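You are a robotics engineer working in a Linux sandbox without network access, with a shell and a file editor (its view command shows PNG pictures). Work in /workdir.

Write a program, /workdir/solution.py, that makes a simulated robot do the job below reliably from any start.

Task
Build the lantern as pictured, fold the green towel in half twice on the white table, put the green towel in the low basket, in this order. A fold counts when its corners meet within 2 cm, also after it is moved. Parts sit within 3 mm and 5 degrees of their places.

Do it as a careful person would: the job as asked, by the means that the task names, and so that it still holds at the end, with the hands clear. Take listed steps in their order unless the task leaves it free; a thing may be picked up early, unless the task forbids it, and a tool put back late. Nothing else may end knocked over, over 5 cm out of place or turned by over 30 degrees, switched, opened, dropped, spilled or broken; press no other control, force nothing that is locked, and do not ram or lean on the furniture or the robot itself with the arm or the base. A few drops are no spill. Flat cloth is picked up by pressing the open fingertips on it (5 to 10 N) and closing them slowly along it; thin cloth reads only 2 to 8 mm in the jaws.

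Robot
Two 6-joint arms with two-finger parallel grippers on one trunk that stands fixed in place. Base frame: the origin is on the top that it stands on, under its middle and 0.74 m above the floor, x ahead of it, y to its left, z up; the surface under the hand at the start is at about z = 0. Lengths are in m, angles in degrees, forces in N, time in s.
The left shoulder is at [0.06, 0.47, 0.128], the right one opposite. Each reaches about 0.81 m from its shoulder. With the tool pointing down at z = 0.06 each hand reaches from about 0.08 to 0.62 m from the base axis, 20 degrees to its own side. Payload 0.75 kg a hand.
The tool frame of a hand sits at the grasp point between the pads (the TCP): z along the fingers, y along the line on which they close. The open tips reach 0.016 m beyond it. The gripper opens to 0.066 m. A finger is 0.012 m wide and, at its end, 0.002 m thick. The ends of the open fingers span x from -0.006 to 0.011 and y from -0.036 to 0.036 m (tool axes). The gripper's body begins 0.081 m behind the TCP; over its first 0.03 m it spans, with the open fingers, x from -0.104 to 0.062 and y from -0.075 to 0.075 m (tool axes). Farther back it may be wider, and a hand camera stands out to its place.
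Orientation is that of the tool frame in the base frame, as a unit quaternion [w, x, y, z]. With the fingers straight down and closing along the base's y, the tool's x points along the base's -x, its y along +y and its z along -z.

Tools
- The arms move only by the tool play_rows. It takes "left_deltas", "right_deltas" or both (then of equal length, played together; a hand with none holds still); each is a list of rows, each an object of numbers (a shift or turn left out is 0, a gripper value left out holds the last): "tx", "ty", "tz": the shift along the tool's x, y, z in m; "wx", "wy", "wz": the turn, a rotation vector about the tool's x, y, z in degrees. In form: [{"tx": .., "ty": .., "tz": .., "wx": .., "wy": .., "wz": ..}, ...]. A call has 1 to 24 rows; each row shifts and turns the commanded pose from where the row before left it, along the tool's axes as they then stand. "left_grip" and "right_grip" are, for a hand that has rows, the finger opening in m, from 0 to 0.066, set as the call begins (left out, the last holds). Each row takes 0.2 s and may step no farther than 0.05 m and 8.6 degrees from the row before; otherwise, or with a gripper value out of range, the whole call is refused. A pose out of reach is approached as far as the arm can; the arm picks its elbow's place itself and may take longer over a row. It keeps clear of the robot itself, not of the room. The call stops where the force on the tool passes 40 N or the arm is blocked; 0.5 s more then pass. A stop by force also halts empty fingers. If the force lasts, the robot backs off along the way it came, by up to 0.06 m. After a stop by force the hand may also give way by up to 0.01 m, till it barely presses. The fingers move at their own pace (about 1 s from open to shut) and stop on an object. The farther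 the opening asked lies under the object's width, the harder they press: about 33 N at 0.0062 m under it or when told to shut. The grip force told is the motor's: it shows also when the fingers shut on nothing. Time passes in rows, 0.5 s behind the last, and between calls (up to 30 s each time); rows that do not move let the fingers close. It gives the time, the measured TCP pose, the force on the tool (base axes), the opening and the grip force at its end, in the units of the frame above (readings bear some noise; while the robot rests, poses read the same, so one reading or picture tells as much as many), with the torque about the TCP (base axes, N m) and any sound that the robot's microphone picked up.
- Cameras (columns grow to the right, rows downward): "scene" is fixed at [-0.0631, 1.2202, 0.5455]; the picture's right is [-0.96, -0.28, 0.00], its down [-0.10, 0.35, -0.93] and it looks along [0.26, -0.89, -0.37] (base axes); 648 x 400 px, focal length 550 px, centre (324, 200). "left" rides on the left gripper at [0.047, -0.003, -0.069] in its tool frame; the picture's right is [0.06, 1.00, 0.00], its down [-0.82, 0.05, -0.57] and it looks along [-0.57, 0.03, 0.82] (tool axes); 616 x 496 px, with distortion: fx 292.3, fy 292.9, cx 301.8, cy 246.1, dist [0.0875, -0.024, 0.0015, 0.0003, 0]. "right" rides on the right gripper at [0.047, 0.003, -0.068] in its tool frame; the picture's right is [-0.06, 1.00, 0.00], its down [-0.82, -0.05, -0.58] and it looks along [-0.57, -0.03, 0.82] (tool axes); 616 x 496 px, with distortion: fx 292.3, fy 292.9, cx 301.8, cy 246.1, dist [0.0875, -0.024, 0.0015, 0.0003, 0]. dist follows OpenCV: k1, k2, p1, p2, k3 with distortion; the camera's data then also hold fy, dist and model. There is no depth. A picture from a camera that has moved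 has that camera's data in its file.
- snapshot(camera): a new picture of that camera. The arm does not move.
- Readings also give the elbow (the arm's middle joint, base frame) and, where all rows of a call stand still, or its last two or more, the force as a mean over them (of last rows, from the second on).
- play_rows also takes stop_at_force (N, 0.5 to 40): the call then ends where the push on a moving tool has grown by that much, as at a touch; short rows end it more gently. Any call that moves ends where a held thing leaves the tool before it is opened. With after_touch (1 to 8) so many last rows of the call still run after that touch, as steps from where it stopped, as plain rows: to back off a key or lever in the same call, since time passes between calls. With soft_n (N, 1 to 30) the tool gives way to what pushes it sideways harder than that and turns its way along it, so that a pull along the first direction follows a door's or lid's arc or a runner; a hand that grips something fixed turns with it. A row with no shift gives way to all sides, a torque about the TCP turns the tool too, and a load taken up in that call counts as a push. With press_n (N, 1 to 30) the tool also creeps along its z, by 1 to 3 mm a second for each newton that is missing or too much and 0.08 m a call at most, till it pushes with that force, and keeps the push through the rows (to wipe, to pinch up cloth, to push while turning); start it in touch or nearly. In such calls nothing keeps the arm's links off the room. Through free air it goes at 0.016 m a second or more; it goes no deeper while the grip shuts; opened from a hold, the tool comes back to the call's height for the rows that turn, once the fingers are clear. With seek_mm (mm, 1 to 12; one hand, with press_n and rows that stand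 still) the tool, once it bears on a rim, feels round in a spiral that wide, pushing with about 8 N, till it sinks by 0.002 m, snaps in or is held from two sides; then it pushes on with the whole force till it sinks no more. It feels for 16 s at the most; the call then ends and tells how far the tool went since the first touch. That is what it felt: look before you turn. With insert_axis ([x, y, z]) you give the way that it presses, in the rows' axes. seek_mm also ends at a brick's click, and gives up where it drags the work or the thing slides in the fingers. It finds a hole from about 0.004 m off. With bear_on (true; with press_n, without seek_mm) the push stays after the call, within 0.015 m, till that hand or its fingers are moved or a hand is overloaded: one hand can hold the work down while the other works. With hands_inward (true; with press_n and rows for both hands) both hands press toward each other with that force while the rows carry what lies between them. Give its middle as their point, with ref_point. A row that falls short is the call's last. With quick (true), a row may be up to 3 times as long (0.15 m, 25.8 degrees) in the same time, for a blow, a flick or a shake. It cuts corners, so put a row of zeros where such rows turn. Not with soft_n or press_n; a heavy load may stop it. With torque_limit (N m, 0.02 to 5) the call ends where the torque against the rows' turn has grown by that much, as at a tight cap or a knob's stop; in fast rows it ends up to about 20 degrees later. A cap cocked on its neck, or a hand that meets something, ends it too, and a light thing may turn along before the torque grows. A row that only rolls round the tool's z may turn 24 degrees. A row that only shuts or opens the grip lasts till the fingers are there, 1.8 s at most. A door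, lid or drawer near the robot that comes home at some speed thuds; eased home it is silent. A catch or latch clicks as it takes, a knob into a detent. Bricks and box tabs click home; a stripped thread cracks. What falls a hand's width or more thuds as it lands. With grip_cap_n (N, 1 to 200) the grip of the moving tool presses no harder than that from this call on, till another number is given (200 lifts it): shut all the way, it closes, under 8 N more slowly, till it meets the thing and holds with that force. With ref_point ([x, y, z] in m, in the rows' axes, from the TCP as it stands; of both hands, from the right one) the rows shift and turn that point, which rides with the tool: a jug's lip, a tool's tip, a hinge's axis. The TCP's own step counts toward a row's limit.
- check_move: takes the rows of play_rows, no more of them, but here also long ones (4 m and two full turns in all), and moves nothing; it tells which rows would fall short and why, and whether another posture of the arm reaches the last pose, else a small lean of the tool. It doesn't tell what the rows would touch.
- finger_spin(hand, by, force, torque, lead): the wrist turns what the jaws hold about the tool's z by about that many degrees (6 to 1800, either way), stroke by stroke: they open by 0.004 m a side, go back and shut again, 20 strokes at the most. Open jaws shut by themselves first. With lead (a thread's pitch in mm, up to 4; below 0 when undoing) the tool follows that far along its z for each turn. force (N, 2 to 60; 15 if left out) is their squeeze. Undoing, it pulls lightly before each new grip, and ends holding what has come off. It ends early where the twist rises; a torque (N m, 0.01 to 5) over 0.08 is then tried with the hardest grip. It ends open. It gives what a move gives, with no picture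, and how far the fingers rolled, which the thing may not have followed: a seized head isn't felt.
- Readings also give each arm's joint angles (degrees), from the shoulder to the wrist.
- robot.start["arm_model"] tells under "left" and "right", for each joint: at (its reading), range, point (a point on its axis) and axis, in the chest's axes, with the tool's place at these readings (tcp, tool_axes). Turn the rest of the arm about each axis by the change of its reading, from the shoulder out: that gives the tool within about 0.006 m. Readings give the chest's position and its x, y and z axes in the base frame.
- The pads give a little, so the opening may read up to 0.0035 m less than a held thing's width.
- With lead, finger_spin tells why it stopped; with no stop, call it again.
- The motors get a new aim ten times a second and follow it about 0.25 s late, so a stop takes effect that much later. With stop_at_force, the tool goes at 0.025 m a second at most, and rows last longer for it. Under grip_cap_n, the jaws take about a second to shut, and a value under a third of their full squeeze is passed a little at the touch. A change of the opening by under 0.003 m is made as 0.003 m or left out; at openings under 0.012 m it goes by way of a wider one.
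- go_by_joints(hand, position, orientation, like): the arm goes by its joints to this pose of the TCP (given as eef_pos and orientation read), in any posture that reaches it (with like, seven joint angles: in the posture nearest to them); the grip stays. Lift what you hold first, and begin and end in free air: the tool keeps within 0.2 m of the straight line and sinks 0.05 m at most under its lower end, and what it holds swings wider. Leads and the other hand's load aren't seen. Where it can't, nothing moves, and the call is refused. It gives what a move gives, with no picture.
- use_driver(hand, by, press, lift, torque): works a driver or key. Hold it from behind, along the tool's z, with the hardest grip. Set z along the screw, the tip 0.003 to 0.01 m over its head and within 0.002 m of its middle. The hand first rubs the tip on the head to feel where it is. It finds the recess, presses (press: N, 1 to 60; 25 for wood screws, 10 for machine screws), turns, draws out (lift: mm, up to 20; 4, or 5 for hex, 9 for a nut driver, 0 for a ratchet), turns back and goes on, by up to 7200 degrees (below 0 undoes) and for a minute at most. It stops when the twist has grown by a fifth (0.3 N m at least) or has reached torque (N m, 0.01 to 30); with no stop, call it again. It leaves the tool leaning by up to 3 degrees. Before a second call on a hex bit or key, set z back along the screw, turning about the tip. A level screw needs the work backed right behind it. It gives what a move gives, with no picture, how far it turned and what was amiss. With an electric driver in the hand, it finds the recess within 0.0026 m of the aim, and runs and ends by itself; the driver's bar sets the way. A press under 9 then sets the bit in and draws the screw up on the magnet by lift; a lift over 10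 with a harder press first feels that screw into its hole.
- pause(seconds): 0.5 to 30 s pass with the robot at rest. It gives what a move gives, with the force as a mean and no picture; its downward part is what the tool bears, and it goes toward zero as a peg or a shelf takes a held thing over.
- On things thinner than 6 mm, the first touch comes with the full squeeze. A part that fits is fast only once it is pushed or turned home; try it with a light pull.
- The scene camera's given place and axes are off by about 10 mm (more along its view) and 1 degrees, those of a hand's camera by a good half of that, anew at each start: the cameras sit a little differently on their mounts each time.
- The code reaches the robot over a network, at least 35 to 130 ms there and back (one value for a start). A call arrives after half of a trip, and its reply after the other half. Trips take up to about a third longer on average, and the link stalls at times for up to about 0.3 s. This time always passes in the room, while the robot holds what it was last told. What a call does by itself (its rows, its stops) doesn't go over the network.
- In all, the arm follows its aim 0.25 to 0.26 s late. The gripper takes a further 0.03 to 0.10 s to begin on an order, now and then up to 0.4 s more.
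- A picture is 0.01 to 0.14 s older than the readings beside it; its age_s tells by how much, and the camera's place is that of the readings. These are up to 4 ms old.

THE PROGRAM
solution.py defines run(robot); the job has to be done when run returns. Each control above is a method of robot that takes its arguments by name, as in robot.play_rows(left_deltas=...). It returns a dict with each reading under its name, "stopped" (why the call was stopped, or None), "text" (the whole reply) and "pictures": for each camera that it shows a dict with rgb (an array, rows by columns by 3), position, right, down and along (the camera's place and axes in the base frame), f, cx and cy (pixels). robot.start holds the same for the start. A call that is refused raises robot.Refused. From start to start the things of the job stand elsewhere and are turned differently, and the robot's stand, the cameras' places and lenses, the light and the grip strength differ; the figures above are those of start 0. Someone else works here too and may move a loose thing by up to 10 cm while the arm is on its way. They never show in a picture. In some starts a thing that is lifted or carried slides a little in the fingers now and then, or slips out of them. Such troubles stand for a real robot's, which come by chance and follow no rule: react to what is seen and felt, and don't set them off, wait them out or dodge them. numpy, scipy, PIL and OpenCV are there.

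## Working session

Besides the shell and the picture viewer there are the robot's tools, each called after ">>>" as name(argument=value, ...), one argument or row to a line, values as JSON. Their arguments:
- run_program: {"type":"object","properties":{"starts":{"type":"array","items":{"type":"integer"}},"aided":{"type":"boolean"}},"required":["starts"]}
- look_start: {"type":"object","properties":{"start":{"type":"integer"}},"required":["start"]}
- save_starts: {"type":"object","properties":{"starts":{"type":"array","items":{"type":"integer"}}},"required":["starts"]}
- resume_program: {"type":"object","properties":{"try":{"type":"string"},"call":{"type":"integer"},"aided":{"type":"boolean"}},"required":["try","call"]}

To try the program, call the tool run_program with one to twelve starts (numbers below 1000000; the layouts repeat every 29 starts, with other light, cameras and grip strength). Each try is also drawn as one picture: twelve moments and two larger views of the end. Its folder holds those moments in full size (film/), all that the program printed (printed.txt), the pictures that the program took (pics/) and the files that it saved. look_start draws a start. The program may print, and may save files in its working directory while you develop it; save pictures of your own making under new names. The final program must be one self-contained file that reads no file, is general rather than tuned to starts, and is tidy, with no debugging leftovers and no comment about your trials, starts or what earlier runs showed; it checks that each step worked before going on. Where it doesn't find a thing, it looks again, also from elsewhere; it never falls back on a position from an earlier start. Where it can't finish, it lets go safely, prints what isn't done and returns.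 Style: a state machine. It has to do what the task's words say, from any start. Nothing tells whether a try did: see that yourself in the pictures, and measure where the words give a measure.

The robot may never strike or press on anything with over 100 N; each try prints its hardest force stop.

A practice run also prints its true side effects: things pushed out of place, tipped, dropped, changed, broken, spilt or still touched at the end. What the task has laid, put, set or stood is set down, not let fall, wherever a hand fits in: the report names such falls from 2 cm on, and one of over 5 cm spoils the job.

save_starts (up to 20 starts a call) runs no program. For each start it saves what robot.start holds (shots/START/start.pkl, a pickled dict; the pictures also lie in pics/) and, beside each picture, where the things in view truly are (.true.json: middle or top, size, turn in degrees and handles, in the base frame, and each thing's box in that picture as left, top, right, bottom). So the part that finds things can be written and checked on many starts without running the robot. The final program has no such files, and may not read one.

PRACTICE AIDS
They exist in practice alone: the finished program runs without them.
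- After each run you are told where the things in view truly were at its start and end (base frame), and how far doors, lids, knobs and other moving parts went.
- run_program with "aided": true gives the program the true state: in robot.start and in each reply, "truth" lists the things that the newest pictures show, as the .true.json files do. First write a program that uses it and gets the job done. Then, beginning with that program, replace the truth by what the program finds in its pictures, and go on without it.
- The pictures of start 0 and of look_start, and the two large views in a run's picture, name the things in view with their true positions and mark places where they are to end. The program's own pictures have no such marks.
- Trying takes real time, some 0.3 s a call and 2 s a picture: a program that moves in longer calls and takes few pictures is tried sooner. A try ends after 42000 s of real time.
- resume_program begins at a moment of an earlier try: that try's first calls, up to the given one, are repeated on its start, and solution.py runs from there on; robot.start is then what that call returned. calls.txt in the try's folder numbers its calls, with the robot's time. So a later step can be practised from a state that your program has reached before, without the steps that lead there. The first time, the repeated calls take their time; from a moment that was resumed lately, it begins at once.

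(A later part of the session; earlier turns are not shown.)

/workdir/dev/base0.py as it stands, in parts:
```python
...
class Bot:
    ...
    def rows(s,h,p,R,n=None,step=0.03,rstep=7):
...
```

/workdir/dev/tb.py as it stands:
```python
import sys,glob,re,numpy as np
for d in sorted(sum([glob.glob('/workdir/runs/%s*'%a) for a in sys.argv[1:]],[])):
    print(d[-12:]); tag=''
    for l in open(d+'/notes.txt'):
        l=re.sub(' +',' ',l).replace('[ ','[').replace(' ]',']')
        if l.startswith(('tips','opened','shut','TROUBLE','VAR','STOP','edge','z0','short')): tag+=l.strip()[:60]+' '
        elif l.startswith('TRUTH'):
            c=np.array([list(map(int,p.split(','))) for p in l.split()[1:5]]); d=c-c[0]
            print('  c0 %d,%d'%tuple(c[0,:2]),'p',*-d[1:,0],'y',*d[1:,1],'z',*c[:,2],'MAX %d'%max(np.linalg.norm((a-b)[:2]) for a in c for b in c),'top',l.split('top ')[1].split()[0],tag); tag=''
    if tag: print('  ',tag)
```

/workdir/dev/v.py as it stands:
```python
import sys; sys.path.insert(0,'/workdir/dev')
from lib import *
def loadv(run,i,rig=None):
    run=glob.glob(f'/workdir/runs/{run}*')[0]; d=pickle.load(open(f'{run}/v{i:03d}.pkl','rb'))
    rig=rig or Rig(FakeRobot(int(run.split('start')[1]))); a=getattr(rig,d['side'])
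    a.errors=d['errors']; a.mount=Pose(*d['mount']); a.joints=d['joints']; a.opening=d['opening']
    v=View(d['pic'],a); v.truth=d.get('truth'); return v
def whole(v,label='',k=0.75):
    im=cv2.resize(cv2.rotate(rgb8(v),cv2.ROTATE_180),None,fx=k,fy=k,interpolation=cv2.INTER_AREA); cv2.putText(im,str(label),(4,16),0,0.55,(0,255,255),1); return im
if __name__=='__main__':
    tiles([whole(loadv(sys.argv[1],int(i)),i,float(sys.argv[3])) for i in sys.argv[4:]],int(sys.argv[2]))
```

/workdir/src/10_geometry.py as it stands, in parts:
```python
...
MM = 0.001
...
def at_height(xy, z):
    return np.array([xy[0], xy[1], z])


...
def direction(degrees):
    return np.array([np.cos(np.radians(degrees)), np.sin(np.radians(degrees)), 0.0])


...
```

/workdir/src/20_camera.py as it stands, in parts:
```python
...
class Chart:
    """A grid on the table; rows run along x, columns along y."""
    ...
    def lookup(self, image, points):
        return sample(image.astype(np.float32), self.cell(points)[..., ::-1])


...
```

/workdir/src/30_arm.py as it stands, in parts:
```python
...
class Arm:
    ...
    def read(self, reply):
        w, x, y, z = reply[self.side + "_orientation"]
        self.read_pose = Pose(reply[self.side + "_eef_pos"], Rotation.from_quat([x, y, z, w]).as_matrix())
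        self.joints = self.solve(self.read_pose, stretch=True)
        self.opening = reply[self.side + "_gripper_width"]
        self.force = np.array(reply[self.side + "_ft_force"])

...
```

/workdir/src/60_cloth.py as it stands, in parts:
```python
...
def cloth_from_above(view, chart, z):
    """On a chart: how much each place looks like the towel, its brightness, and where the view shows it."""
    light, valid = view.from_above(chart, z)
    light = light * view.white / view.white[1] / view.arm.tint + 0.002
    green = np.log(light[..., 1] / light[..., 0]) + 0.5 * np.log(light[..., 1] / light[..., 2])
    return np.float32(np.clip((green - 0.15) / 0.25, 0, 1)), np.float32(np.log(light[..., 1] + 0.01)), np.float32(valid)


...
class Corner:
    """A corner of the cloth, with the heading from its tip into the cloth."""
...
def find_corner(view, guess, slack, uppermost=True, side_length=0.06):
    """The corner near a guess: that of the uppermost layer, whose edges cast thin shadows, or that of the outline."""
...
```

>>> resume_program(
  try="126_start257",
  call=404,
  aided=true,
)

```text
start 257: the program ran to its end; ended at 732 s after 48 calls; force stops 0; side effects: none; picture: runs/138_start257/film.png
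truly, at the start (base frame, m): lantern foot middle [0.134, 0.111, 0.015], turned 167.0 degrees; lantern cup middle [0.119, 0.276, 0.007], turned 29.0 degrees; lantern tealight middle [0.248, 0.256, 0.009], turned -6.0 degrees; lantern glass middle [0.459, 0.257, 0.035], turned -156.0 degrees; lantern band middle [0.44, 0.422, 0.008], turned 60.0 degrees; lantern crown middle [0.312, 0.145, 0.013], turned -166.0 degrees; green towel middle [0.36, -0.116, 0.004], its own corners [[0.228, -0.35, 0.003], [0.368, -0.225, 0.008], [0.476, 0.127, 0.003], [0.391, -0.057, 0.008]], 81% lying open; white table top [0.35, -0.1, 0.0], turned -90.0 degrees; low basket top [0.382, -0.455, 0.004], turned -92.0 degrees; leaflet middle [0.637, -0.079, 0.133], turned -87.0 degrees; laundry powder box middle [0.7, 0.25, 0.118], turned -90.0 degrees; low basket middle [0.382, -0.455, 0.034], turned -92.0 degrees; parts bin middle [0.65, 0.46, 0.063], turned -90.0 degrees
truly, at the end (base frame, m): lantern foot middle [0.318, 0.412, 0.015], turned -126.0 degrees; lantern glass middle [0.318, 0.411, 0.059], turned -140.0 degrees; lantern crown middle [0.318, 0.411, 0.1], turned -126.0 degrees; green towel middle [0.354, -0.446, 0.016], its own corners [[0.242, -0.382, 0.007], [0.234, -0.388, 0.008], [0.236, -0.395, 0.02], [0.242, -0.402, 0.028]], 27% lying open; white table top [0.35, -0.1, 0.0], turned -90.0 degrees; low basket top [0.382, -0.455, 0.004], turned -92.0 degrees; low basket middle [0.382, -0.455, 0.034], turned -92.0 degrees; parts bin middle [0.395, -0.66, 0.063], turned -90.0 degrees
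```

>>> resume_program(
  try="126_start264",
  call=394,
  aided=true,
)

```text
start 264: the program ran to its end; ended at 710 s after 40 calls; force stops 0; side effects: none; picture: runs/139_start264/film.png
truly, at the start (base frame, m): lantern foot middle [0.16, 0.188, 0.015], turned -140.0 degrees; lantern cup middle [0.196, 0.399, 0.007], turned -122.0 degrees; lantern tealight middle [0.301, 0.423, 0.009], turned 57.0 degrees; lantern glass middle [0.573, 0.171, 0.035], turned -159.0 degrees; lantern band middle [0.435, 0.295, 0.008], turned 22.0 degrees; lantern crown middle [0.373, 0.164, 0.013], turned -96.0 degrees; green towel middle [0.371, -0.112, 0.004], its own corners [[0.238, -0.346, 0.003], [0.378, -0.221, 0.008], [0.489, 0.13, 0.003], [0.402, -0.053, 0.008]], 81% lying open; white table top [0.35, -0.1, 0.0], turned -90.0 degrees; low basket top [0.398, -0.463, 0.004], turned -91.0 degrees; leaflet middle [0.647, -0.104, 0.133], turned -94.0 degrees; low basket middle [0.398, -0.463, 0.034], turned -91.0 degrees; laundry powder box middle [0.7, 0.25, 0.118], turned -90.0 degrees
truly, at the end (base frame, m): lantern foot middle [0.406, 0.419, 0.015], turned -78.0 degrees; lantern tealight middle [0.405, 0.419, 0.037], turned 61.0 degrees; lantern glass middle [0.407, 0.42, 0.059], turned -128.0 degrees; lantern band middle [0.407, 0.42, 0.032], turned 41.0 degrees; lantern crown middle [0.407, 0.42, 0.1], turned -59.0 degrees; green towel middle [0.367, -0.457, 0.016], its own corners [[0.277, -0.375, 0.007], [0.26, -0.378, 0.014], [0.262, -0.387, 0.021], [0.267, -0.386, 0.026]], 27% lying open; white table top [0.35, -0.1, 0.0], turned -90.0 degrees; low basket middle [0.398, -0.463, 0.034], turned -91.0 degrees; parts bin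 middle [0.395, -0.66, 0.063], turned -90.0 degrees; fabric softener middle [0.7, -0.45, 0.132], turned -90.0 degrees
```

```bash
cd /workdir && python3 dev/tb.py 136 137 138 139; grep -h -e '^#' -e corner runs/136_start253/notes.txt | head -30
```

```text
136_start253
  c0 258,-392 p 9 4 -13 y -4 -16 -2 z 7 11 19 24 MAX 22 top 45 
  c0 262,-391 p 8 4 -6 y -4 -16 -4 z 6 6 9 24 MAX 16 top 43 VARc [245.6 -394.2 20.] 324.0 7.5 VAR 30.0 13.0 6.0 17 1 edge [249.9 -414. 0.] clear -48.4 tips 7.0 [-1. 0.6 11.8] shut 17.3 
  c0 256,-392 p 8 4 -6 y -6 -16 -3 z 7 9 18 26 MAX 16 top 43 
  c0 261,-392 p 7 3 2 y -5 -16 -8 z 6 7 10 27 MAX 16 top 42 VAR 30.0 13.0 6.0 17 1 edge [248.1 -414.1 0.] clear -48.4 tips 8.5 [-0.7 0.1 11.6] shut 15.5 
  c0 254,-393 p 8 4 -2 y -7 -16 -4 z 7 9 18 26 MAX 16 top 43 
137_start255
  c0 249,-383 p 7 6 -14 y -2 -8 4 z 7 12 19 25 MAX 23 top 50 
  c0 254,-383 p 5 5 -8 y -1 -7 2 z 6 7 9 31 MAX 15 top 48 VARc [245.8 -382. 20.] 317.5 0.5 VAR 40.0 20.0 6.0 13 1 edge [247. -404. 0.] clear -53.0 tips 11.5 [-0.7 -1. 9.9] shut 18.9 
  c0 247,-383 p 10 10 -9 y -2 -8 5 z 7 11 18 25 MAX 23 top 49 
  c0 252,-382 p 7 7 -2 y -1 -7 4 z 6 7 10 26 MAX 14 top 46 VAR 40.0 20.0 6.0 13 1 edge [241.7 -405. 0.] clear -50.0 tips 10.0 [-1.3 -1.2 13.2] STOPPED 390 stopped in row 3 (right hand): the held thing le shut 19.1 
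  c0 242,-383 p 10 10 -4 y -3 -8 4 z 7 11 18 25 MAX 18 top 48 
138_start257
  c0 249,-383 p 9 6 -13 y -4 -12 -15 z 7 11 23 28 MAX 24 top 47 
  c0 257,-381 p 7 5 -1 y -3 -11 -19 z 6 6 9 19 MAX 19 top 46 VARc [237.6 -388.2 20.] 322.5 7.0 VAR 40.0 20.0 6.0 13 1 edge [242.2 -407. 0.] clear -48.7 tips 7.0 [-4. -1.4 20.4] shut 19.4 
  c0 247,-382 p 9 7 -5 y -6 -13 -18 z 7 8 20 28 MAX 18 top 47 
  c0 250,-381 p 6 5 0 y -4 -12 -22 z 6 6 10 30 MAX 22 top 45 VAR 40.0 20.0 6.0 13 1 edge [239.6 -406.1 0.] clear -48.3 tips 8.5 [-0.9 -1.2 11.2] shut 18.8 
  c0 242,-382 p 8 6 0 y -6 -13 -20 z 7 8 20 28 MAX 20 top 46 
139_start264
  c0 282,-376 p 17 14 -5 y -3 -12 -12 z 7 14 22 28 MAX 23 top 41 
  c0 284,-374 p 13 12 2 y -3 -12 -12 z 6 6 10 18 MAX 16 top 37 VARc [261.9 -377.8 20.] 314.0 -1.1 VAR 30.0 13.0 6.0 17 1 edge [263. -399.8 0.] clear -45.8 tips 11.5 [-0.1 0. 8.5] shut 15.8 
  c0 278,-374 p 17 14 0 y -3 -13 -12 z 7 13 22 25 MAX 19 top 38 
  c0 281,-374 p 17 16 11 y -2 -11 -14 z 6 6 9 23 MAX 19 top 35 VAR 30.0 13.0 6.0 17 1 edge [259. -399.8 0.] clear -43.9 tips 11.5 [-0.6 -0.8 9.] shut 16.3 
  c0 277,-375 p 17 15 10 y -3 -12 -11 z 7 14 21 26 MAX 19 top 36 
# 0
# 1
# 2
corner [ 266.6 -381.2] 1.5 -82.5 0.66 0.78
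corner [ 250.6 -392.2] 10.5 -79.5 0.91 0.92
# 3
corner [ 246.6 -392.2] 13.5 -79.5 0.97 0.98
# 4
corner [ 257.6 -383.2] 4.5 -79.5 0.60 0.70
corner [ 247.6 -390.2] 7.5 -79.5 0.91 0.90
# 5
corner [ 245.6 -392.2] 13.5 -82.5 0.93 0.95
# 6
corner [ 251.6 -384.2] 4.5 -76.5 0.61 0.72
corner [ 245.6 -392.2] 7.5 -79.5 0.88 0.89
```

```bash
cd /workdir && for r in 137 138 139; do grep -h -e '^#' -e corner runs/${r}*/notes.txt | tr '\n' ' '; echo; done; python3 dev/v.py 136 3 0.7 2 3 4 5 6 1
```

```text
# 0 # 1 # 2 corner [ 265.8 -375. ] 0.5 -89.5 0.60 0.82 corner [ 247.8 -379. ] 9.5 -89.5 0.87 0.97 # 3 corner [ 245.8 -382. ] 9.5 -89.5 0.88 0.99 # 4 corner [ 259.8 -374. ] 0.5 -89.5 0.60 0.85 corner [ 242.8 -381. ] 12.5 -86.5 0.79 0.99 # 5 corner [ 240.8 -383. ] 9.5 -89.5 0.83 0.99 # 6 corner [ 249.8 -376. ] 3.5 -86.5 0.63 0.86 corner [ 240.8 -379. ] 12.5 -89.5 0.79 0.98 
# 0 # 1 # 2 corner [ 262.6 -398.2] 10.0 -83.0 0.85 0.88 corner [ 241.6 -385.2] 7.0 -80.0 0.90 0.95 # 3 corner [ 239.6 -385.2] 7.0 -83.0 0.94 0.98 # 4 corner [ 254.6 -398.2] 10.0 -80.0 0.85 0.85 corner [ 239.6 -384.2] 7.0 -80.0 0.91 0.91 # 5 corner [ 237.6 -384.2] 7.0 -83.0 0.91 0.97 # 6 corner [ 244.6 -400.2] 13.0 -77.0 0.82 0.83 corner [ 234.6 -383.2] 7.0 -80.0 0.92 0.92 
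# 0 # 1 # 2 corner [ 262.9 -388.8] -1.1 -91.1 0.71 0.66 corner [ 265.9 -375.8] -4.1 -91.1 0.94 0.99 # 3 corner [ 262.9 -377.8] -1.1 -91.1 0.86 0.99 # 4 corner [ 275.9 -377.8] -4.1 -91.1 0.58 0.84 corner [ 260.9 -373.8] -4.1 -88.1 0.92 0.98 # 5 corner [ 259.9 -377.8] -1.1 -91.1 0.97 0.99 # 6 corner [ 267.9 -376.8] -4.1 -88.1 0.56 0.71 corner [ 259.9 -373.8] -4.1 -88.1 0.89 0.98 
```

View /workdir/out/m.png

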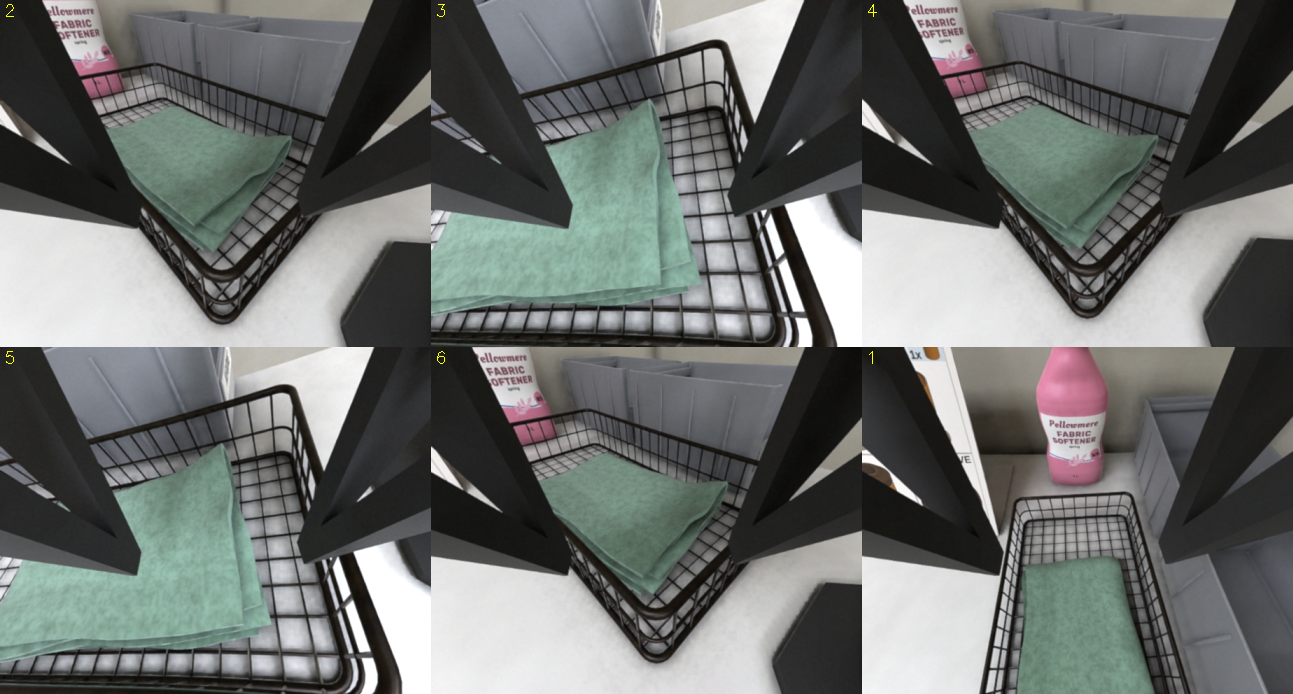

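```bash
cd /workdir && python3 dev/st.py 126 | cut -c1-250 | head -40; ls dev | tr '\n' ' '; cat dev/v.py | head -20
```

```text
start253 ! open(r4.3 18) open(r4.9 13) slid(12)
   fold_once@263 F6 F9 w6.5/4.1 g-18,9 g-0,-2 | 1-0 2,-11 2-3 1,-11 top 18  seen 1,1 3,-10  seen 2,-10 4,-10
   fold_twice@304 F5 w7.7 g-0,-9 | 1,-12 10,-12 1,4 MAX 18 top 37  seen -4,22 -7,8 slid(36)
   pick_up_towel@356 F1 w10.0 | 2,-3 8,5 2,15 MAX 18 top 372
   lay_in_basket@374  | -9,-4 -4,-16 13,-2 MAX 22 top 45 END end
start254 !!!!! open(r4.3 18) open(r3.9 10) slid(10)
   fold_once@338 F2 F10 w7.8/4.7 g-11,1 g-4,-7 | 1-0 7,-11 2-3 -1,-13 top 22  seen 6,1 1,-11  seen 2,-10 6,-13
   fold_twice@380 F-2 w7.4 g-9,4 | 8,-12 3,-15 5,-11 MAX 15 top 39  seen 0,13 2,3 slid(41)
   pick_up_towel@433 F2 w11.3 | 8,-1 3,7 3,13 MAX 14 top 373
   lay_in_basket@452  | -11,-11 -12,-14 -6,-8 MAX 18 top 44 END end
start255 ! open(l5.0 18) open(r4.0 10) slid(9)
   fold_once@256 F3 F11 w6.5/5.9 g-13,-0 g-7,-8 | 1-0 5,-13 2-3 -4,-13 top 23  seen 3,0 4,-13  seen -4,-12 0,-15
   fold_twice@295 F5 w6.7 g-1,-2 | 6,-13 7,-12 -2,7 MAX 21 top 49  seen -3,23 -9,18
   pick_up_towel@326 F4 w9.9 | 2,3 1,16 -3,31 MAX 31 top 373
   lay_in_basket@344  | -7,-2 -6,-8 14,4 MAX 23 top 50 END end
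start256  open(r4.6 18) open(r3.8 9) slid(9)
   fold_once@242 F6 F7 w8.0/3.8 g-15,5 g3,-2 | 1-0 2,-11 2-3 0,-12 top 19  seen 0,0 2,-13  seen 1,-11 3,-12
   fold_twice@288 F-0 w7.3 g2,-1 | 2,-11 4,-30 3,-13 MAX 30 top 38  seen 1,21 2,-1 slid(37)
   pick_up_towel@343 F2 w9.5 | 1,-1 5,4 -3,9 MAX 10 top 374
   lay_in_basket@363  | -7,-2 -22,-7 -3,1 MAX 23 top 41 END end
start257 !! open(r5.2 18) open(r3.5 9) slid(9)
   fold_once@270 F6 F8 w6.7/6.7 g-9,-1 g-3,-9 | 1-0 4,-12 2-3 -3,-10 top 22  seen 3,0 -1,-11  seen -1,-8 1,-11
   fold_twice@321 F-0 w6.4 g-1,-0 | 5,-12 11,-15 18,4 MAX 20 top 51  seen 1,20 4,9 slid(51)
   pick_up_towel@372 F2 w10.4 | 5,-4 10,8 17,16 MAX 23 top 373
   lay_in_basket@394  | -9,-4 -6,-12 13,-15 MAX 24 top 47 END end
start259 !!! open(r3.9 18) open(r5.1 9) slid(9)
   fold_once@270 F11 F11 w3.9/4.3 g-18,4 g4,-6 | 1-0 0,-9 2-3 -2,-9 top 22  seen 2,0 0,-11  seen -2,-8 3,-10
   fold_twice@316 F9 w7.1 g-2,-8 | -3,-9 6,-14 1,1 MAX 15 top 33  seen 0,21 -6,10 slid(33)
   pick_up_towel@365 F2 w9.5 | -8,13 2,17 -5,25 MAX 25 top 369
   lay_in_basket@383  | -8,3 -14,-10 1,-2 MAX 17 top 42 END end
start260 ! open(r4.8 18) open(r5.2 9) slid(9)
   fold_once@287 F13 F3 w8.0/0.0 !the fingers have missed the towe! | 1-0 265,10 2-3 285,4 top 23 let_(12)
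   fold_once@322 F1 F12 w3.4/4.2 g-19,2 g-8,-5 | 1-0 15,-14 2-3 -5,-16 top 23  seen 13,0 14,-14  seen -4,-16 -2,-14
   fold_twice@368 F2 w7.4 g-11,1 | 15,-13 0,-12 4,-10 MAX 19 top 36  seen 2,8 -1,6 slid(38)
   pick_up_towel@423 F0 w9.3 | 8,9 -9,19 -5,24 MAX 24 top 371
   lay_in_basket@443  | -9,-12 -10,-1 -8,-3 MAX 15 top 41 END end
start261 !!!! open(r0.0 r0.0 r0.0 r0.0 r2.9 18) open(r4.4 29) slid(15)
   fold_once@297 F10 F11 w8.4/6.2 g-12,0 g-4,-8 | 1-0 7,-14 2-3 -3,-13 top 23  seen 6,1 3,-12  seen -2,-12 0,-14
   fold_twice@337 F4 w7.0 g-6,-0 | 7,-14 -2,-10 1,2 MAX 17 top 39  seen 5,20 3,17
   pick_up_towel@369 F2 w11.0 | 8,-4 -4,13 4,25 MAX 29 top 371
70_orderA.py 90_orderA.py all.sh base0.py bs.py cal1.py cal2.py cal3.py cal4.py cal5.py cal6.py carry.py cloth_lib.py common.py cy.py cyc.py cyc2.py cyc3.py cyc4.py cyc5.py cyc6.py cyc7.py data.py e1.py e10.py e2.py e3.py e4.py e5.py e6.py e7.py e8.py e9.py exp_band.py exp_cloth1.py exp_cloth2.py exp_cloth3.py exp_cloth4.py exp_cloth5.py exp_cloth6.py exp_cloth7.py exp_cloth8.py exp_fine.py exp_fric.py exp_l1.py exp_step.py exp_tv.py f1.py f2.py f2a.py f2all.py f2stat.py flaps.py from031.py gm.py hooks.py hs.py kin0.py left_behind.py lib.py lt.py m.sh montage.py mosaic.py moved.py n.sh note.py old_60.py old_70.py p_band.py p_ly.py p_s2.py p_s3.py pp.sh r068.py relay.py sc.py sc1.py scs.py show.py side.py st.py t.sh t_basket.py t_cal.py t_cal2.py t_chart.py t_cloth.py t_col.py t_cup.py t_lay.py t_lean.py t_ly.py t_p2.py t_parts.py t_rims.py t_roll.py t_survey.py t_tea.py t_tea2.py t_zoom.py tails.py tb.py truth.py tt.py tug.py tugb.py tw.py v.py vc.py vis0.py vv.py vz.py x.py x1.py xb.py import sys; sys.path.insert(0,'/workdir/dev')
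from lib import *
def loadv(run,i,rig=None):
    run=glob.glob(f'/workdir/runs/{run}*')[0]; d=pickle.load(open(f'{run}/v{i:03d}.pkl','rb'))
    rig=rig or Rig(FakeRobot(int(run.split('start')[1]))); a=getattr(rig,d['side'])
    a.errors=d['errors']; a.mount=Pose(*d['mount']); a.joints=d['joints']; a.opening=d['opening']
    v=View(d['pic'],a); v.truth=d.get('truth'); return v
def whole(v,label='',k=0.75):
    im=cv2.resize(cv2.rotate(rgb8(v),cv2.ROTATE_180),None,fx=k,fy=k,interpolation=cv2.INTER_AREA); cv2.putText(im,str(label),(4,16),0,0.55,(0,255,255),1); return im
if __name__=='__main__':
    tiles([whole(loadv(sys.argv[1],int(i)),i,float(sys.argv[3])) for i in sys.argv[4:]],int(sys.argv[2]))
```

```bash
cd /workdir && grep -n -A16 "def hand_hull" src/*.py; grep -n -A8 "^def clearance" src/*.py; cat dev/lib.py | head -30
```

```text
src/50_lantern.py:23:def hand_hull(opening):
src/50_lantern.py-24-    """Points on the outside of the hand, tool frame."""
src/50_lantern.py-25-    half = opening / 2 / MM
src/50_lantern.py-26-    fingers = [(x + (x - 2.5) * share * 1.3, side * (half + 3 + 19 * share), 16 - 44 * share)
src/50_lantern.py-27-               for x in (-6, 2.5, 11) for side in (1, -1) for share in (0, 0.25, 0.5, 1, 1.5)]
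src/50_lantern.py-28-    body = [(x, y, -81) for x in (-35, 0, 35) for y in (-75, -40, 0, 40, 75)]
src/50_lantern.py-29-    ends = [(x, y, z) for x, z in ((-104, -81), (-70, -81), (45, -52), (66, -62)) for y in (-25, 0, 25)]
src/50_lantern.py-30-    return np.array(fingers + body + ends) * MM
src/50_lantern.py-31-
src/50_lantern.py-32-
src/50_lantern.py-33-def clearance(points, posts):
src/50_lantern.py-34-    """Least distance of points from upright posts (x, y, radius, height)."""
src/50_lantern.py-35-    aside = np.linalg.norm(points[:, None, :2] - posts[:, :2], axis=2) - posts[:, 2]
src/50_lantern.py-36-    above = points[:, 2:] - posts[:, 3]
src/50_lantern.py-37-    return np.where((aside > 0) & (above > 0), np.hypot(aside, above), np.maximum(aside, above)).min()
src/50_lantern.py-38-
src/50_lantern.py-39-
src/50_lantern.py:33:def clearance(points, posts):
src/50_lantern.py-34-    """Least distance of points from upright posts (x, y, radius, height)."""
src/50_lantern.py-35-    aside = np.linalg.norm(points[:, None, :2] - posts[:, :2], axis=2) - posts[:, 2]
src/50_lantern.py-36-    above = points[:, 2:] - posts[:, 3]
src/50_lantern.py-37-    return np.where((aside > 0) & (above > 0), np.hypot(aside, above), np.maximum(aside, above)).min()
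src/50_lantern.py-38-
src/50_lantern.py-39-
src/50_lantern.py-40-def is_lying(part):
src/50_lantern.py-41-    return part.tilt() > 45
"""Loads src/* as a module-like namespace for offline work."""
import glob,pickle,sys,numpy as np
for _f in sorted(glob.glob('/workdir/src/*.py')):
    exec(compile(open(_f).read(),_f,'exec'),globals())
np.set_printoptions(precision=2,suppress=True,linewidth=200)
class FakeRobot:
    def __init__(s,n): s.start=pickle.load(open(f'/workdir/shots/{n%29}/start.pkl','rb'))
def rgb8(v,gain=0.8): return np.ascontiguousarray((np.clip(v.light*gain,0,1)**(1/2.2)*255).astype(np.uint8)[...,::-1])
def overlay(v,items,others=None,zoom=3,size=None):
    """items: [(shape,pose)] -> rotated crop round the first"""
    im=cv2.resize(rgb8(v),None,fx=zoom,fy=zoom,interpolation=cv2.INTER_CUBIC); box=None
    for sh,p in items:
        o=Outline(v,sh,p,{k:q for k,q in (others or {}).items() if k is not sh}); ok=v.shows(o.pixels)
        for q,k in zip(o.pixels,ok): cv2.circle(im,tuple(np.int32((q+0.5)*zoom*8-4)),8,(0,255,0) if k else (255,0,0),-1,cv2.LINE_AA,3)
        if box is None: box=(o.pixels.min(0)+o.pixels.max(0))/2; half=size or max(60,int(np.ptp(o.pixels,axis=0).max()*0.65))
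    c=cv2.getRectSubPix(im,(2*half*zoom,2*half*zoom),tuple(map(float,box*zoom)))
    return cv2.resize(cv2.rotate(c,cv2.ROTATE_180),(400,400),interpolation=cv2.INTER_AREA)
def tiles(ims,cols=4,name='/workdir/out/m.png'):
    ims=list(ims); ims+=[np.zeros_like(ims[0])]*(-len(ims)%cols)
    cv2.imwrite(name,np.vstack([np.hstack(ims[i:i+cols]) for i in range(0,len(ims),cols)]))
```

```bash
cd /workdir && cat > dev/t_ledge.py <<'EOF'
from v import *
import builtins
note=lambda *a:None
import lib; lib.note=note
for run in sys.argv[1:]:
  for d in sorted(glob.glob('/workdir/runs/%s*'%run)):
    L=open(d+'/notes.txt').read().split('\n')
    for i,l in enumerate(L):
        if l.startswith('#') and any(x.startswith(('edge','ledge')) for x in L[i+1:i+4]) and not L[i+2].startswith('#') and not L[i+1].startswith('#'):
            v=loadv(d.split('/')[-1],int(l.split()[1])); t=[x for x in v.truth if x['name']=='green towel'][0]; c=np.array(t['own_corners'])
            g=Corner(np.array([c[:,0].min(),c[:,1].max(),0.008]),-42)
            o=find_corner(v,g,0.035,False); top=find_corner(v,Corner(at_height(o.tip,0.026),o.inward),0.035)
            print(d[-3:],l,'outline err',(o.tip-g.tip)[:2]/MM,'top err',top and (top.tip-c[3])[:2]/MM,'score',top and round(top.score,2),'seen',top and (top.tip-o.tip)[:2]/MM,'true',(c[3]-g.tip)[:2]/MM)
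EOF
cd dev && python3 t_ledge.py 136 137 138 139
```

```text
253 # 3 outline err [-3. -1.] top err [-4.  5.] score 0.67 seen [21.  4.] true [22. -2.]
253 # 5 outline err [-3. -1.] top err [-4.  6.] score 0.62 seen [13.  4.] true [14. -3.]
255 # 3 outline err [ 4. -3.] top err [4. 8.] score 0.55 seen [21. 11.] true [21.  0.]
255 # 5 outline err [ 5. -4.] top err [5. 6.] score 0.55 seen [19. 10.] true [19.  0.]
257 # 3 outline err [-1. -3.] top err [-1. 18.] score 0.58 seen [22.  6.] true [ 22. -15.]
257 # 5 outline err [ 0. -1.] top err [-1. -1.] score 0.65 seen [ 13. -18.] true [ 14. -18.]
264 # 3 outline err [-2. -2.] top err [-26.  12.] score 0.57 seen [-2.  2.] true [ 22. -12.]
264 # 5 outline err [-2. -2.] top err [-2. 14.] score 0.59 seen [17.  4.] true [ 17. -12.]
```

```bash
cd /workdir && grep -n -A24 "^class Chart" src/20_camera.py; cat > dev/t_ledge.py <<'EOF'
from v import *
import lib; lib.note=lambda *a:None
def profile(view,corner,inward):
    chart=Chart(corner.tip-0.1,corner.tip+0.1,MM)
    green,bright,valid=cloth_from_above(view,chart,corner.tip[2])
    xs=np.arange(-0.008,0.045,MM); rows=[]
    for angle in inward+np.arange(-12,13,3):
        pts=corner.tip+direction(inward)*xs[:,None,None]+direction(angle-90)*np.arange(0.012,0.06,MM)[:,None]
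        b=chart.lookup(bright,pts.reshape(-1,3)).reshape(len(xs),-1).mean(1); g=chart.lookup(green,pts.reshape(-1,3)).reshape(len(xs),-1).mean(1)
        rows.append((b,g))
    return xs,np.array(rows)
ims=[]
for run in sys.argv[1:]:
  for d in sorted(glob.glob('/workdir/runs/%s*'%run)):
    L=open(d+'/notes.txt').read().split('\n'); st=''
    for i,l in enumerate(L):
        if l.startswith('=='): st=l.split()[1]
        if l.startswith('#') and i+2<len(L) and L[i+1].startswith('corner') and (L[i+2].startswith(('edge','ledge')) or L[i+2].startswith('pinch') and st=='pick_up_towel'):
            v=loadv(d.split('/')[-1],int(l.split()[1])); t=[x for x in v.truth if x['name']=='green towel'][0]; c=np.array(t['own_corners'])
            bask=c[0,1]<-0.3; inward=3 if bask else 90; zf=0.005*bask
            g=Corner(np.array([c[:,0].min(),c[:,1].max() if bask else c[:,1].min(),0.008]),inward-45)
            o=find_corner(v,g,0.035,False)
            if o is None: continue
            inward=o.inward+45; a=direction(inward)
            xs,r=profile(v,Corner(at_height(o.tip,0.02+zf),0),inward); b,gr=r[:,0],r[:,1]
            s=(np.roll(b,-2,1)-np.roll(b,2,1))*(np.roll(gr,3,1)>0.8); s[:,:3]=s[:,-3:]=0; s=s.max(0)
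            pk=[k for k in range(3,len(xs)-3) if s[k]==s[k-3:k+4].max() and s[k]>0.03]
            print(d.split('/')[-1][:3],d[-3:],l,'true',(c-c[(c@a).argmin()])@a/MM//1,'peaks',*['%d:%.2f'%(xs[k]/MM,s[k]) for k in pk])
EOF
cd dev && python3 t_ledge.py 136 137 138 139 132 133 134 135 126
```

```text
96:class Chart:
97-    """A grid on the table; rows run along x, columns along y."""
98-
99-    def __init__(self, low, high, step):
100-        self.low, self.step = np.array(low[:2], float), step
101-        self.shape = tuple(np.ceil((np.array(high[:2]) - self.low) / step).astype(int))
102-
103-    def points(self, z=0.0):
104-        xy = self.place(np.moveaxis(np.indices(self.shape), 0, -1))
105-        return np.dstack([xy, np.full(self.shape, z)])
106-
107-    def place(self, cells):
108-        return self.low + np.asarray(cells) * self.step
109-
110-    def cell(self, points):
111-        return (np.asarray(points)[..., :2] - self.low) / self.step
112-
113-    def lookup(self, image, points):
114-        return sample(image.astype(np.float32), self.cell(points)[..., ::-1])
115-
116-
117-def find_mount(views, nominal):
118-    """Where the camera sits on the hand, from the outline of the open fingers."""
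119-    view = views[0]
120-    image = np.mean([v.light for v in views], axis=0)
136 253 # 3 true [ 9.  0.  2. 21.] peaks 0:0.06 22:0.70 38:0.07
136 253 # 5 true [ 9.  0.  1. 14.] peaks 15:0.56 33:0.07 41:0.03
137 255 # 3 true [ 7.  0.  0. 21.] peaks 9:0.09 23:0.51 41:0.07
137 255 # 5 true [10.  0.  0. 19.] peaks 19:0.59 39:0.10
138 257 # 3 true [ 9.  0.  1. 20.] peaks -3:0.05 22:0.46 40:0.09
138 257 # 5 true [ 9.  0.  1. 12.] peaks 11:0.46 39:0.06
139 264 # 3 true [16.  0.  3. 21.] peaks -2:0.07 2:0.15 12:0.07 25:0.49 40:0.09
139 264 # 5 true [16.  0.  3. 17.] peaks 1:0.11 17:0.63 36:0.10
132 253 # 0 true [12.  0.  0. 16.] peaks -1:0.26 6:0.48 17:2.18 35:0.07 39:0.06
132 253 # 1 true [13.  1.  0. 14.] peaks 16:2.13 34:0.08
132 253 # 2 true [12.  0.  0. 10.] peaks 11:2.16 34:0.08 39:0.06
133 255 # 0 true [12.  0.  1. 19.] peaks -3:0.41 2:0.31 20:2.23
133 255 # 1 true [13.  0.  2. 17.] peaks -5:0.34 1:0.35 17:2.13 39:0.06
133 255 # 2 true [12.  0.  0. 14.] peaks -2:0.43 4:0.35 13:2.08
134 257 # 0 true [15.  3.  0. 18.] peaks -5:0.45 2:0.62 20:2.02
134 257 # 1 true [14.  3.  0. 14.] peaks -4:0.42 2:0.40 13:1.99 39:0.07
135 264 # 0 true [11.  2.  0. 16.] peaks -2:0.50 6:0.54 19:2.28 41:0.08
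135 264 # 1 true [11.  1.  0. 13.] peaks 0:0.65 15:2.08 39:0.08
126 253 # 90 true [12.  0.  0. 16.] peaks 2:0.31 17:2.35 33:0.07
126 254 # 107 true [15.  2.  0.  4.] peaks 5:2.09 30:0.07
126 255 # 87 true [12.  0.  1. 19.] peaks -5:0.38 1:0.45 6:0.44 18:2.10
126 256 # 86 true [31. 20.  0. 18.] peaks -4:0.18 22:2.26 38:0.08
126 257 # 93 true [15.  3.  0. 18.] peaks 0:0.37 6:0.40 21:2.06
126 259 # 93 true [13.  4.  0. 14.] peaks 4:0.36 16:1.94 35:0.07
126 260 # 95 true [13.  0.  1.  3.] peaks 4:1.90 23:0.09 27:0.08 31:0.08 39:0.05
126 261 # 94 true [13.  0.  3. 15.] peaks -1:0.17 15:2.03 33:0.09
126 262 # 101 true [18.  3.  0. 11.] peaks -4:0.44 13:2.12 28:0.06 41:0.06
126 264 # 94 true [11.  3.  0. 17.] peaks 2:0.73 19:2.25 41:0.06
126 265 # 89 true [ 9.  0.  1. 10.] peaks 13:2.36 40:0.04
126 265 # 96 true [16.  0.  0. 11.] peaks 12:1.52 41:0.06
126 265 # 102 true [18.  0.  0.  8.] peaks 10:1.40 26:0.08 35:0.03 41:0.04
126 265 # 110 true [19.  1.  0.  5.] peaks 2:1.75 34:0.07 39:0.07
126 265 # 116 true [19.  2.  0.  3.] peaks 2:1.83 22:0.12 36:0.06 41:0.06
126 265 # 122 true [18.  2.  0.  0.] peaks 2:1.54 20:0.08 33:0.05 41:0.06
```

```bash
cd /workdir && cat dev/flaps.py; python3 dev/flaps.py 126 120 115 106 | cut -c1-200 | head -70
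```

```text
import glob,re,sys
rows=[]
for d in sorted(sum([glob.glob('/workdir/runs/%s*'%a) for a in sys.argv[1:]],[])):
    try: L=open(d+'/notes.txt').read().split('\n')
    except: continue
    st=''; tk=[]; way=''; cor=''; cw=''
    for l in L:
        l=re.sub(' +',' ',l).replace('[ ','[').replace(' ]',']')
        if l.startswith('=='): st=l.split()[1]; tk=[]
        elif st=='open_flap':
            if l.startswith('way'): way=' '.join(l.split()[3:])
            elif l.startswith('corner'): cor=re.findall(r'\[.*?\]',l)[0]
            elif l.startswith('take'): tk.append(l)
            elif l.startswith('carried'): cw=l.split()[-1]
            elif l.startswith('TRUTH') and tk:
                t=tk[-1].split(); rows.append((d.split('/')[-1][:3],d[-3:],t[1][0],cor,'way',way,'n',len(tk),'touch',t[3],'shut',t[7],'w',t[-1],cw,'top',l.split('top ')[1]))
for r in rows: print(*r)
106 209 l [404.4 2.] way 0 0 0 n 3 touch 10.5 shut -1.5] w 0.0  top 18 open 0.81
106 209 l [403.5 3.4] way 0 0 0 n 1 touch 3.5 shut 5.3] w 3.7 3.7 top 18 open 0.94
106 209 r [383.5 -159.1] way 0 0 0 n 1 touch 4.4 shut 3.8] w 4.3 3.7 top 11 open 0.99
106 210 l [400.5 -55.8] way 180 0 12 n 1 touch 7.8 shut 0.5] w 3.6 3.6 top 18 open 0.94
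106 210 r [376.1 -220.6] way 0 0 0 n 1 touch 4.1 shut 4.] w 4.2 4.2 top 10 open 1.00
106 211 l [372.7 -64.2] way 180 0 9 n 1 touch 11.6 shut -0.5] w 3.5 3.5 top 18 open 0.92
106 211 r [352.3 -230.8] way 0 0 0 n 1 touch 6.0 shut 4.6] w 5.4 5.4 top 10 open 0.99
106 212 l [410.3 -54.3] way 180 0 15 n 2 touch 7.0 shut 2.7] w 3.5 3.5 top 18 open 0.93
106 212 r [382.7 -217.4] way 0 0 0 n 1 touch 7.4 shut 3.6] w 5.5 5.5 top 9 open 0.99
106 213 l [402.1 148.] way 180 0 0 n 1 touch 4.3 shut 5.2] w 5.1 5.1 top 18 open 0.94
106 213 r [380.7 -17.3] way 0 0 0 n 3 touch 10.7 shut 1.4] w 0.0 5.1 top 18 open 0.94
106 213 r [384.5 -14.8] way 0 0 0 n 1 touch 5.1 shut 4.7] w 5.8 5.8 top 20 open 1.00
106 214 l [401.6 -54.7] way 180 0 12 n 1 touch 4.8 shut 1.] w 3.4 3.4 top 18 open 0.91
106 214 r [376.7 -210.1] way 0 0 0 n 1 touch 4.6 shut 4.9] w 3.8 3.8 top 10 open 0.99
106 215 l [369.6 -48.7] way 180 0 6 n 3 touch 10.9 shut -5.2] w 4.8 4.5 top 18 open 0.93
106 215 r [353.7 -210.6] way 0 0 0 n 1 touch 4.3 shut 3.7] w 5.6 5.6 top 10 open 0.99
106 216 l [416.3 -56.9] way 180 0 15 n 1 touch 4.6 shut 3.6] w 3.5 3.4 top 18 open 0.94
106 216 r [390.5 -215.8] way 0 0 0 n 1 touch 2.7 shut 4.6] w 4.0 4.0 top 25 open 1.00
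106 217 l [416.1 -52.9] way 180 0 12 n 1 touch 5.5 shut 1.] w 5.5 5.0 top 18 open 0.91
106 217 r [393. -199.9] way 0 0 0 n 1 touch 4.1 shut 4.8] w 4.8 4.8 top 10 open 0.99
106 221 l [400.2 49.1] way 0 0 0 n 1 touch 3.5 shut 3.4] w 3.8 3.8 top 18 open 0.94
106 221 r [376.4 -112.7] way 0 0 0 n 1 touch 4.8 shut 4.9] w 3.8 3.8 top 11 open 1.00
106 222 l [421.7 137.8] way 180 0 0 n 1 touch 3.3 shut 4.4] w 3.2 3.2 top 18 open 0.95
106 222 r [384.1 -24.5] way 0 0 0 n 1 touch 5.3 shut 4.7] w 3.8 3.8 top 11 open 1.00
106 229 l [408.9 151.] way 180 0 0 n 1 touch 3.1 shut 4.3] w 3.6 3.6 top 18 open 0.94
106 229 r [382.4 -14.7] way 0 0 0 n 1 touch 5.5 shut 4.8] w 3.2 2.9 top 8 open 1.00
115 230 l [331. -48.1] way 0 0 0 n 1 touch 4.7 shut 4.6] w 3.7 3.7 top 18 open 0.93
115 230 r [320.6 -205.8] way 0 0 0 n 1 touch 4.9 shut 4.3] w 4.8 4.7 top 10 open 1.00
115 232 l [420.4 -61.5] way 180 0 15 n 1 touch 7.1 shut 4.6] w 6.2 6.0 top 18 open 0.93
115 232 r [403.3 -219.9] way 0 0 0 n 1 touch 3.3 shut 4.8] w 3.9 3.9 top 26 open 0.99
115 233 l [420.5 -45.6] way 180 0 12 n 3 touch 12.3 shut -2.4] w 3.9 3.9 top 18 open 0.94
115 233 r [396.4 -208.] way 0 0 0 n 1 touch 6.3 shut 4.6] w 4.1 4.1 top 27 open 0.99
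115 234 l [349.9 -26.8] way 0 0 0 n 3 touch 11.3 shut -1.6] w 0.0  top 18 open 0.81
115 234 l [348.1 -27.6] way 0 0 0 n 2 touch 7.1 shut -2.3] w 3.8 3.5 top 18 open 0.93
115 234 r [348.6 -177.6] way 0 0 0 n 1 touch 6.3 shut 4.1] w 5.8 5.8 top 10 open 0.99
115 235 l [400.3 -54.7] way 180 0 12 n 2 touch 11.3 shut -0.5] w 3.6 3.6 top 18 open 0.93
115 235 r [377.1 -216.2] way 0 0 0 n 1 touch 6.4 shut 4.6] w 5.8 5.4 top 16 open 1.00
115 236 l [436.5 -45.8] way 180 0 18 n 1 touch 2.0 shut 4.6] w 4.6 4.5 top 18 open 0.94
115 236 r [407.6 -205.3] way 0 0 0 n 1 touch 8.6 shut 4.2] w 4.3 4.3 top 8 open 1.00
115 237 l [399.4 48.8] way 0 0 0 n 1 touch 3.3 shut 5.4] w 4.2 4.2 top 18 open 0.94
115 237 r [379.2 -118.3] way 0 0 0 n 1 touch 4.2 shut 4.5] w 5.0 5.0 top 10 open 0.99
115 238 l [402.3 2.3] way 0 0 0 n 3 touch 8.5 shut 0.] w 3.5 3.5 top 18 open 0.93
115 238 r [381.9 -163.] way 0 0 0 n 1 touch 3.0 shut 4.5] w 4.9 4.9 top 13 open 1.00
115 239 l [398.1 -59.7] way 180 0 12 n 1 touch 12.2 shut 0.4] w 5.4 5.3 top 18 open 0.94
115 239 r [373.4 -219.9] way 0 0 0 n 1 touch 3.3 shut 5.] w 3.4 3.4 top 9 open 1.00
115 242 l [403.5 148.5] way 180 0 0 n 1 touch 3.8 shut 4.] w 3.8 3.8 top 18 open 0.94
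115 242 r [381. -18.3] way 0 0 0 n 3 touch 9.2 shut 1.6] w 0.0 3.8 top 23 open 0.93
115 242 r [399.7 14.8] way 0 15 27 n 1 touch 10.7 shut 3.5] w 2.9 2.9 top 28 open 0.99
115 251 l [421.8 138.2] way 180 0 0 n 1 touch 4.1 shut 4.6] w 4.3 4.3 top 18 open 0.94
115 251 r [386.6 -24.1] way 0 0 0 n 3 touch 8.7 shut 2.3] w 0.0 4.3 top 17 open 0.94
115 251 r [387.8 -19.7] way 0 0 0 n 1 touch 4.3 shut 4.9] w 4.6 4.6 top 8 open 1.00
120 240 l [373.4 -63.9] way 180 0 9 n 1 touch 11.1 shut -2.5] w 4.2 4.2 top 18 open 0.93
120 240 r [350.5 -222.7] way 0 0 0 n 1 touch 5.9 shut 4.6] w 4.7 4.7 top 11 open 0.99
120 243 l [400.9 -55.2] way 180 0 12 n 3 touch 9.0 shut -0.1] w 0.0  top 23 open 0.80
120 243 l [380.7 -81.1] way 180 0 15 n 1 touch 4.0 shut 4.4] w 5.1 4.7 top 18 open 0.91
120 243 r [377.2 -220.1] way 0 0 0 n 1 touch 1.8 shut 4.] w 4.7 4.7 top 11 open 0.99
120 244 l [369.7 -48.1] way 180 0 6 n 3 touch 10.0 shut -0.5] w 0.0  top 18 open 0.81
120 244 l [369.1 -47.8] way 0 0 -3 n 1 touch 0.8 shut 3.6] w 4.0 3.8 top 18 open 0.93
120 244 r [349.8 -205.4] way 0 0 0 n 1 touch 6.0 shut 4.9] w 4.8 4.8 top 11 open 0.99
120 245 l [414.5 -59.] way 180 0 15 n 2 touch 10.3 shut 0.8] w 4.7 4.7 top 18 open 0.94
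120 245 r [390. -221.] way 0 0 0 n 1 touch 1.8 shut 4.9] w 4.5 4.5 top 13 open 1.00
120 246 l [418.2 -51.3] way 180 0 15 n 2 touch 11.0 shut -1.] w 2.7 2.7 top 18 open 0.93
120 246 r [391.7 -215.8] way 0 0 0 n 1 touch 2.8 shut 4.2] w 5.5 5.5 top 9 open 0.99
120 247 l [404. -56.1] way 180 0 12 n 3 touch 12.5 shut -5.6] w 2.4 2.4 top 18 open 0.93
120 247 r [380.8 -219.3] way 0 0 0 n 1 touch 5.6 shut 4.6] w 3.6 3.6 top 18 open 1.00
120 248 l [406.8 -52.] way 180 0 12 n 1 touch 4.7 shut 0.4] w 3.9 3.7 top 46 open 0.57
120 249 l [415.4 -62.3] way 180 0 15 n 2 touch 10.6 shut -3.5] w 3.0 2.8 top 18 open 0.93
120 249 r [375.8 -218.8] way 0 0 0 n 1 touch 3.1 shut 3.4] w 3.9 3.9 top 11 open 0.99
120 250 l [398.2 46.9] way 0 0 0 n 1 touch 4.5 shut 4.5] w 4.6 4.6 top 18 open 0.94
120 250 r [375.5 -113.2] way 0 0 0 n 1 touch 6.1 shut 5.2] w 4.0 4.0 top 10 open 1.00
```

```bash
cd /workdir && python3 dev/flaps.py 126 | cut -c1-120; sed -n '/== open_flap/,/== look_at/p' runs/126_start263/notes.txt | head -20 | cut -c1-200
```

```text
126 253 r [406.6 -63.] way 0 0 0 n 1 touch 6.1 shut 3.2] w 4.3 4.3 top 18 open 0.94
126 253 r [384.4 -229.1] way 0 0 0 n 1 touch 6.0 shut 4.5] w 4.9 4.8 top 13 open 0.99
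126 254 r [389.8 -60.8] way 0 0 0 n 1 touch 4.7 shut 4.6] w 4.3 4.3 top 18 open 0.94
126 254 r [363.1 -227.8] way 0 0 0 n 1 touch 3.5 shut 4.] w 3.9 3.5 top 10 open 1.00
126 255 l [411.5 -39.3] way 180 0 12 n 1 touch 6.3 shut 4.2] w 5.0 5.0 top 18 open 0.94
126 255 r [388.7 -200.7] way 0 0 0 n 1 touch 5.9 shut 5.] w 4.0 3.8 top 10 open 0.99
126 256 r [358. -52.6] way 0 0 0 n 1 touch 4.5 shut 3.4] w 4.6 4.6 top 18 open 0.93
126 256 r [336.1 -217.] way 0 0 0 n 1 touch 3.0 shut 4.6] w 3.8 3.8 top 9 open 1.00
126 257 r [390.3 -57.8] way 0 0 0 n 1 touch 7.2 shut 3.3] w 5.2 5.2 top 18 open 0.94
126 257 r [369. -222.5] way 0 0 0 n 1 touch 3.5 shut 4.6] w 3.5 3.5 top 9 open 1.00
126 259 r [330.6 -50.5] way 0 0 0 n 1 touch 4.2 shut 3.9] w 3.9 3.7 top 18 open 0.93
126 259 r [321. -202.6] way 0 0 0 n 1 touch 3.6 shut 4.2] w 5.1 3.1 top 9 open 1.00
126 260 r [392.5 -57.6] way 0 0 0 n 1 touch 0.2 shut 4.3] w 4.8 4.7 top 18 open 0.93
126 260 r [368.1 -221.8] way 0 0 0 n 1 touch 0.4 shut 4.9] w 5.2 5.2 top 9 open 1.00
126 261 r [419.1 -57.7] way 0 0 0 n 5 touch 10.6 shut -2.2] w 2.9 2.9 top 18 open 0.92
126 261 r [405.7 -226.9] way 0 0 0 n 1 touch 4.3 shut 4.9] w 4.4 4.4 top 29 open 0.98
126 262 l [422.8 -44.2] way 180 0 15 n 1 touch 5.8 shut 5.] w 5.5 5.5 top 18 open 0.94
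126 262 r [397.8 -209.1] way 0 0 0 n 1 touch 5.0 shut 4.1] w 5.2 5.2 top 28 open 0.99
126 263 l [349.6 -26.9] way 0 0 0 n 1 touch 2.4 shut 4.3] w 3.9 3.5 top 52 open 0.58
126 264 r [396.3 -54.] way 0 0 0 n 1 touch 4.0 shut 4.9] w 4.8 4.6 top 18 open 0.94
126 264 r [376.4 -219.6] way 0 0 0 n 1 touch 5.2 shut 4.2] w 3.6 3.4 top 12 open 1.00
126 265 r [434.6 -46.9] way 0 0 0 n 1 touch 5.6 shut 4.4] w 4.5 4.5 top 18 open 0.90
126 265 r [413.6 -193.3] way 0 0 0 n 1 touch 7.0 shut 4.7] w 6.0 6.0 top 11 open 0.98
== open_flap call 208 real 343
way left 0.0 0 0 0
# 65
corner [349.6 -26.9] 198.0 108.0 0.95 0.92
take left touch 2.4 shut [0.2 0.3 4.3] lean 0.0 w 3.9
room 54.3
carried [-1.2 -0.2 -0.2] 3.5
TRUTH 274,-256,3 284,-65,8 359,75,3 188,59,52 | rel -85,-331 -75,-140 -171,-16 | out 110,40,23 274,-256,3 376,-133,3 293,139,5 top 52 open 0.58
== look_at_towel call 231 real 435
```

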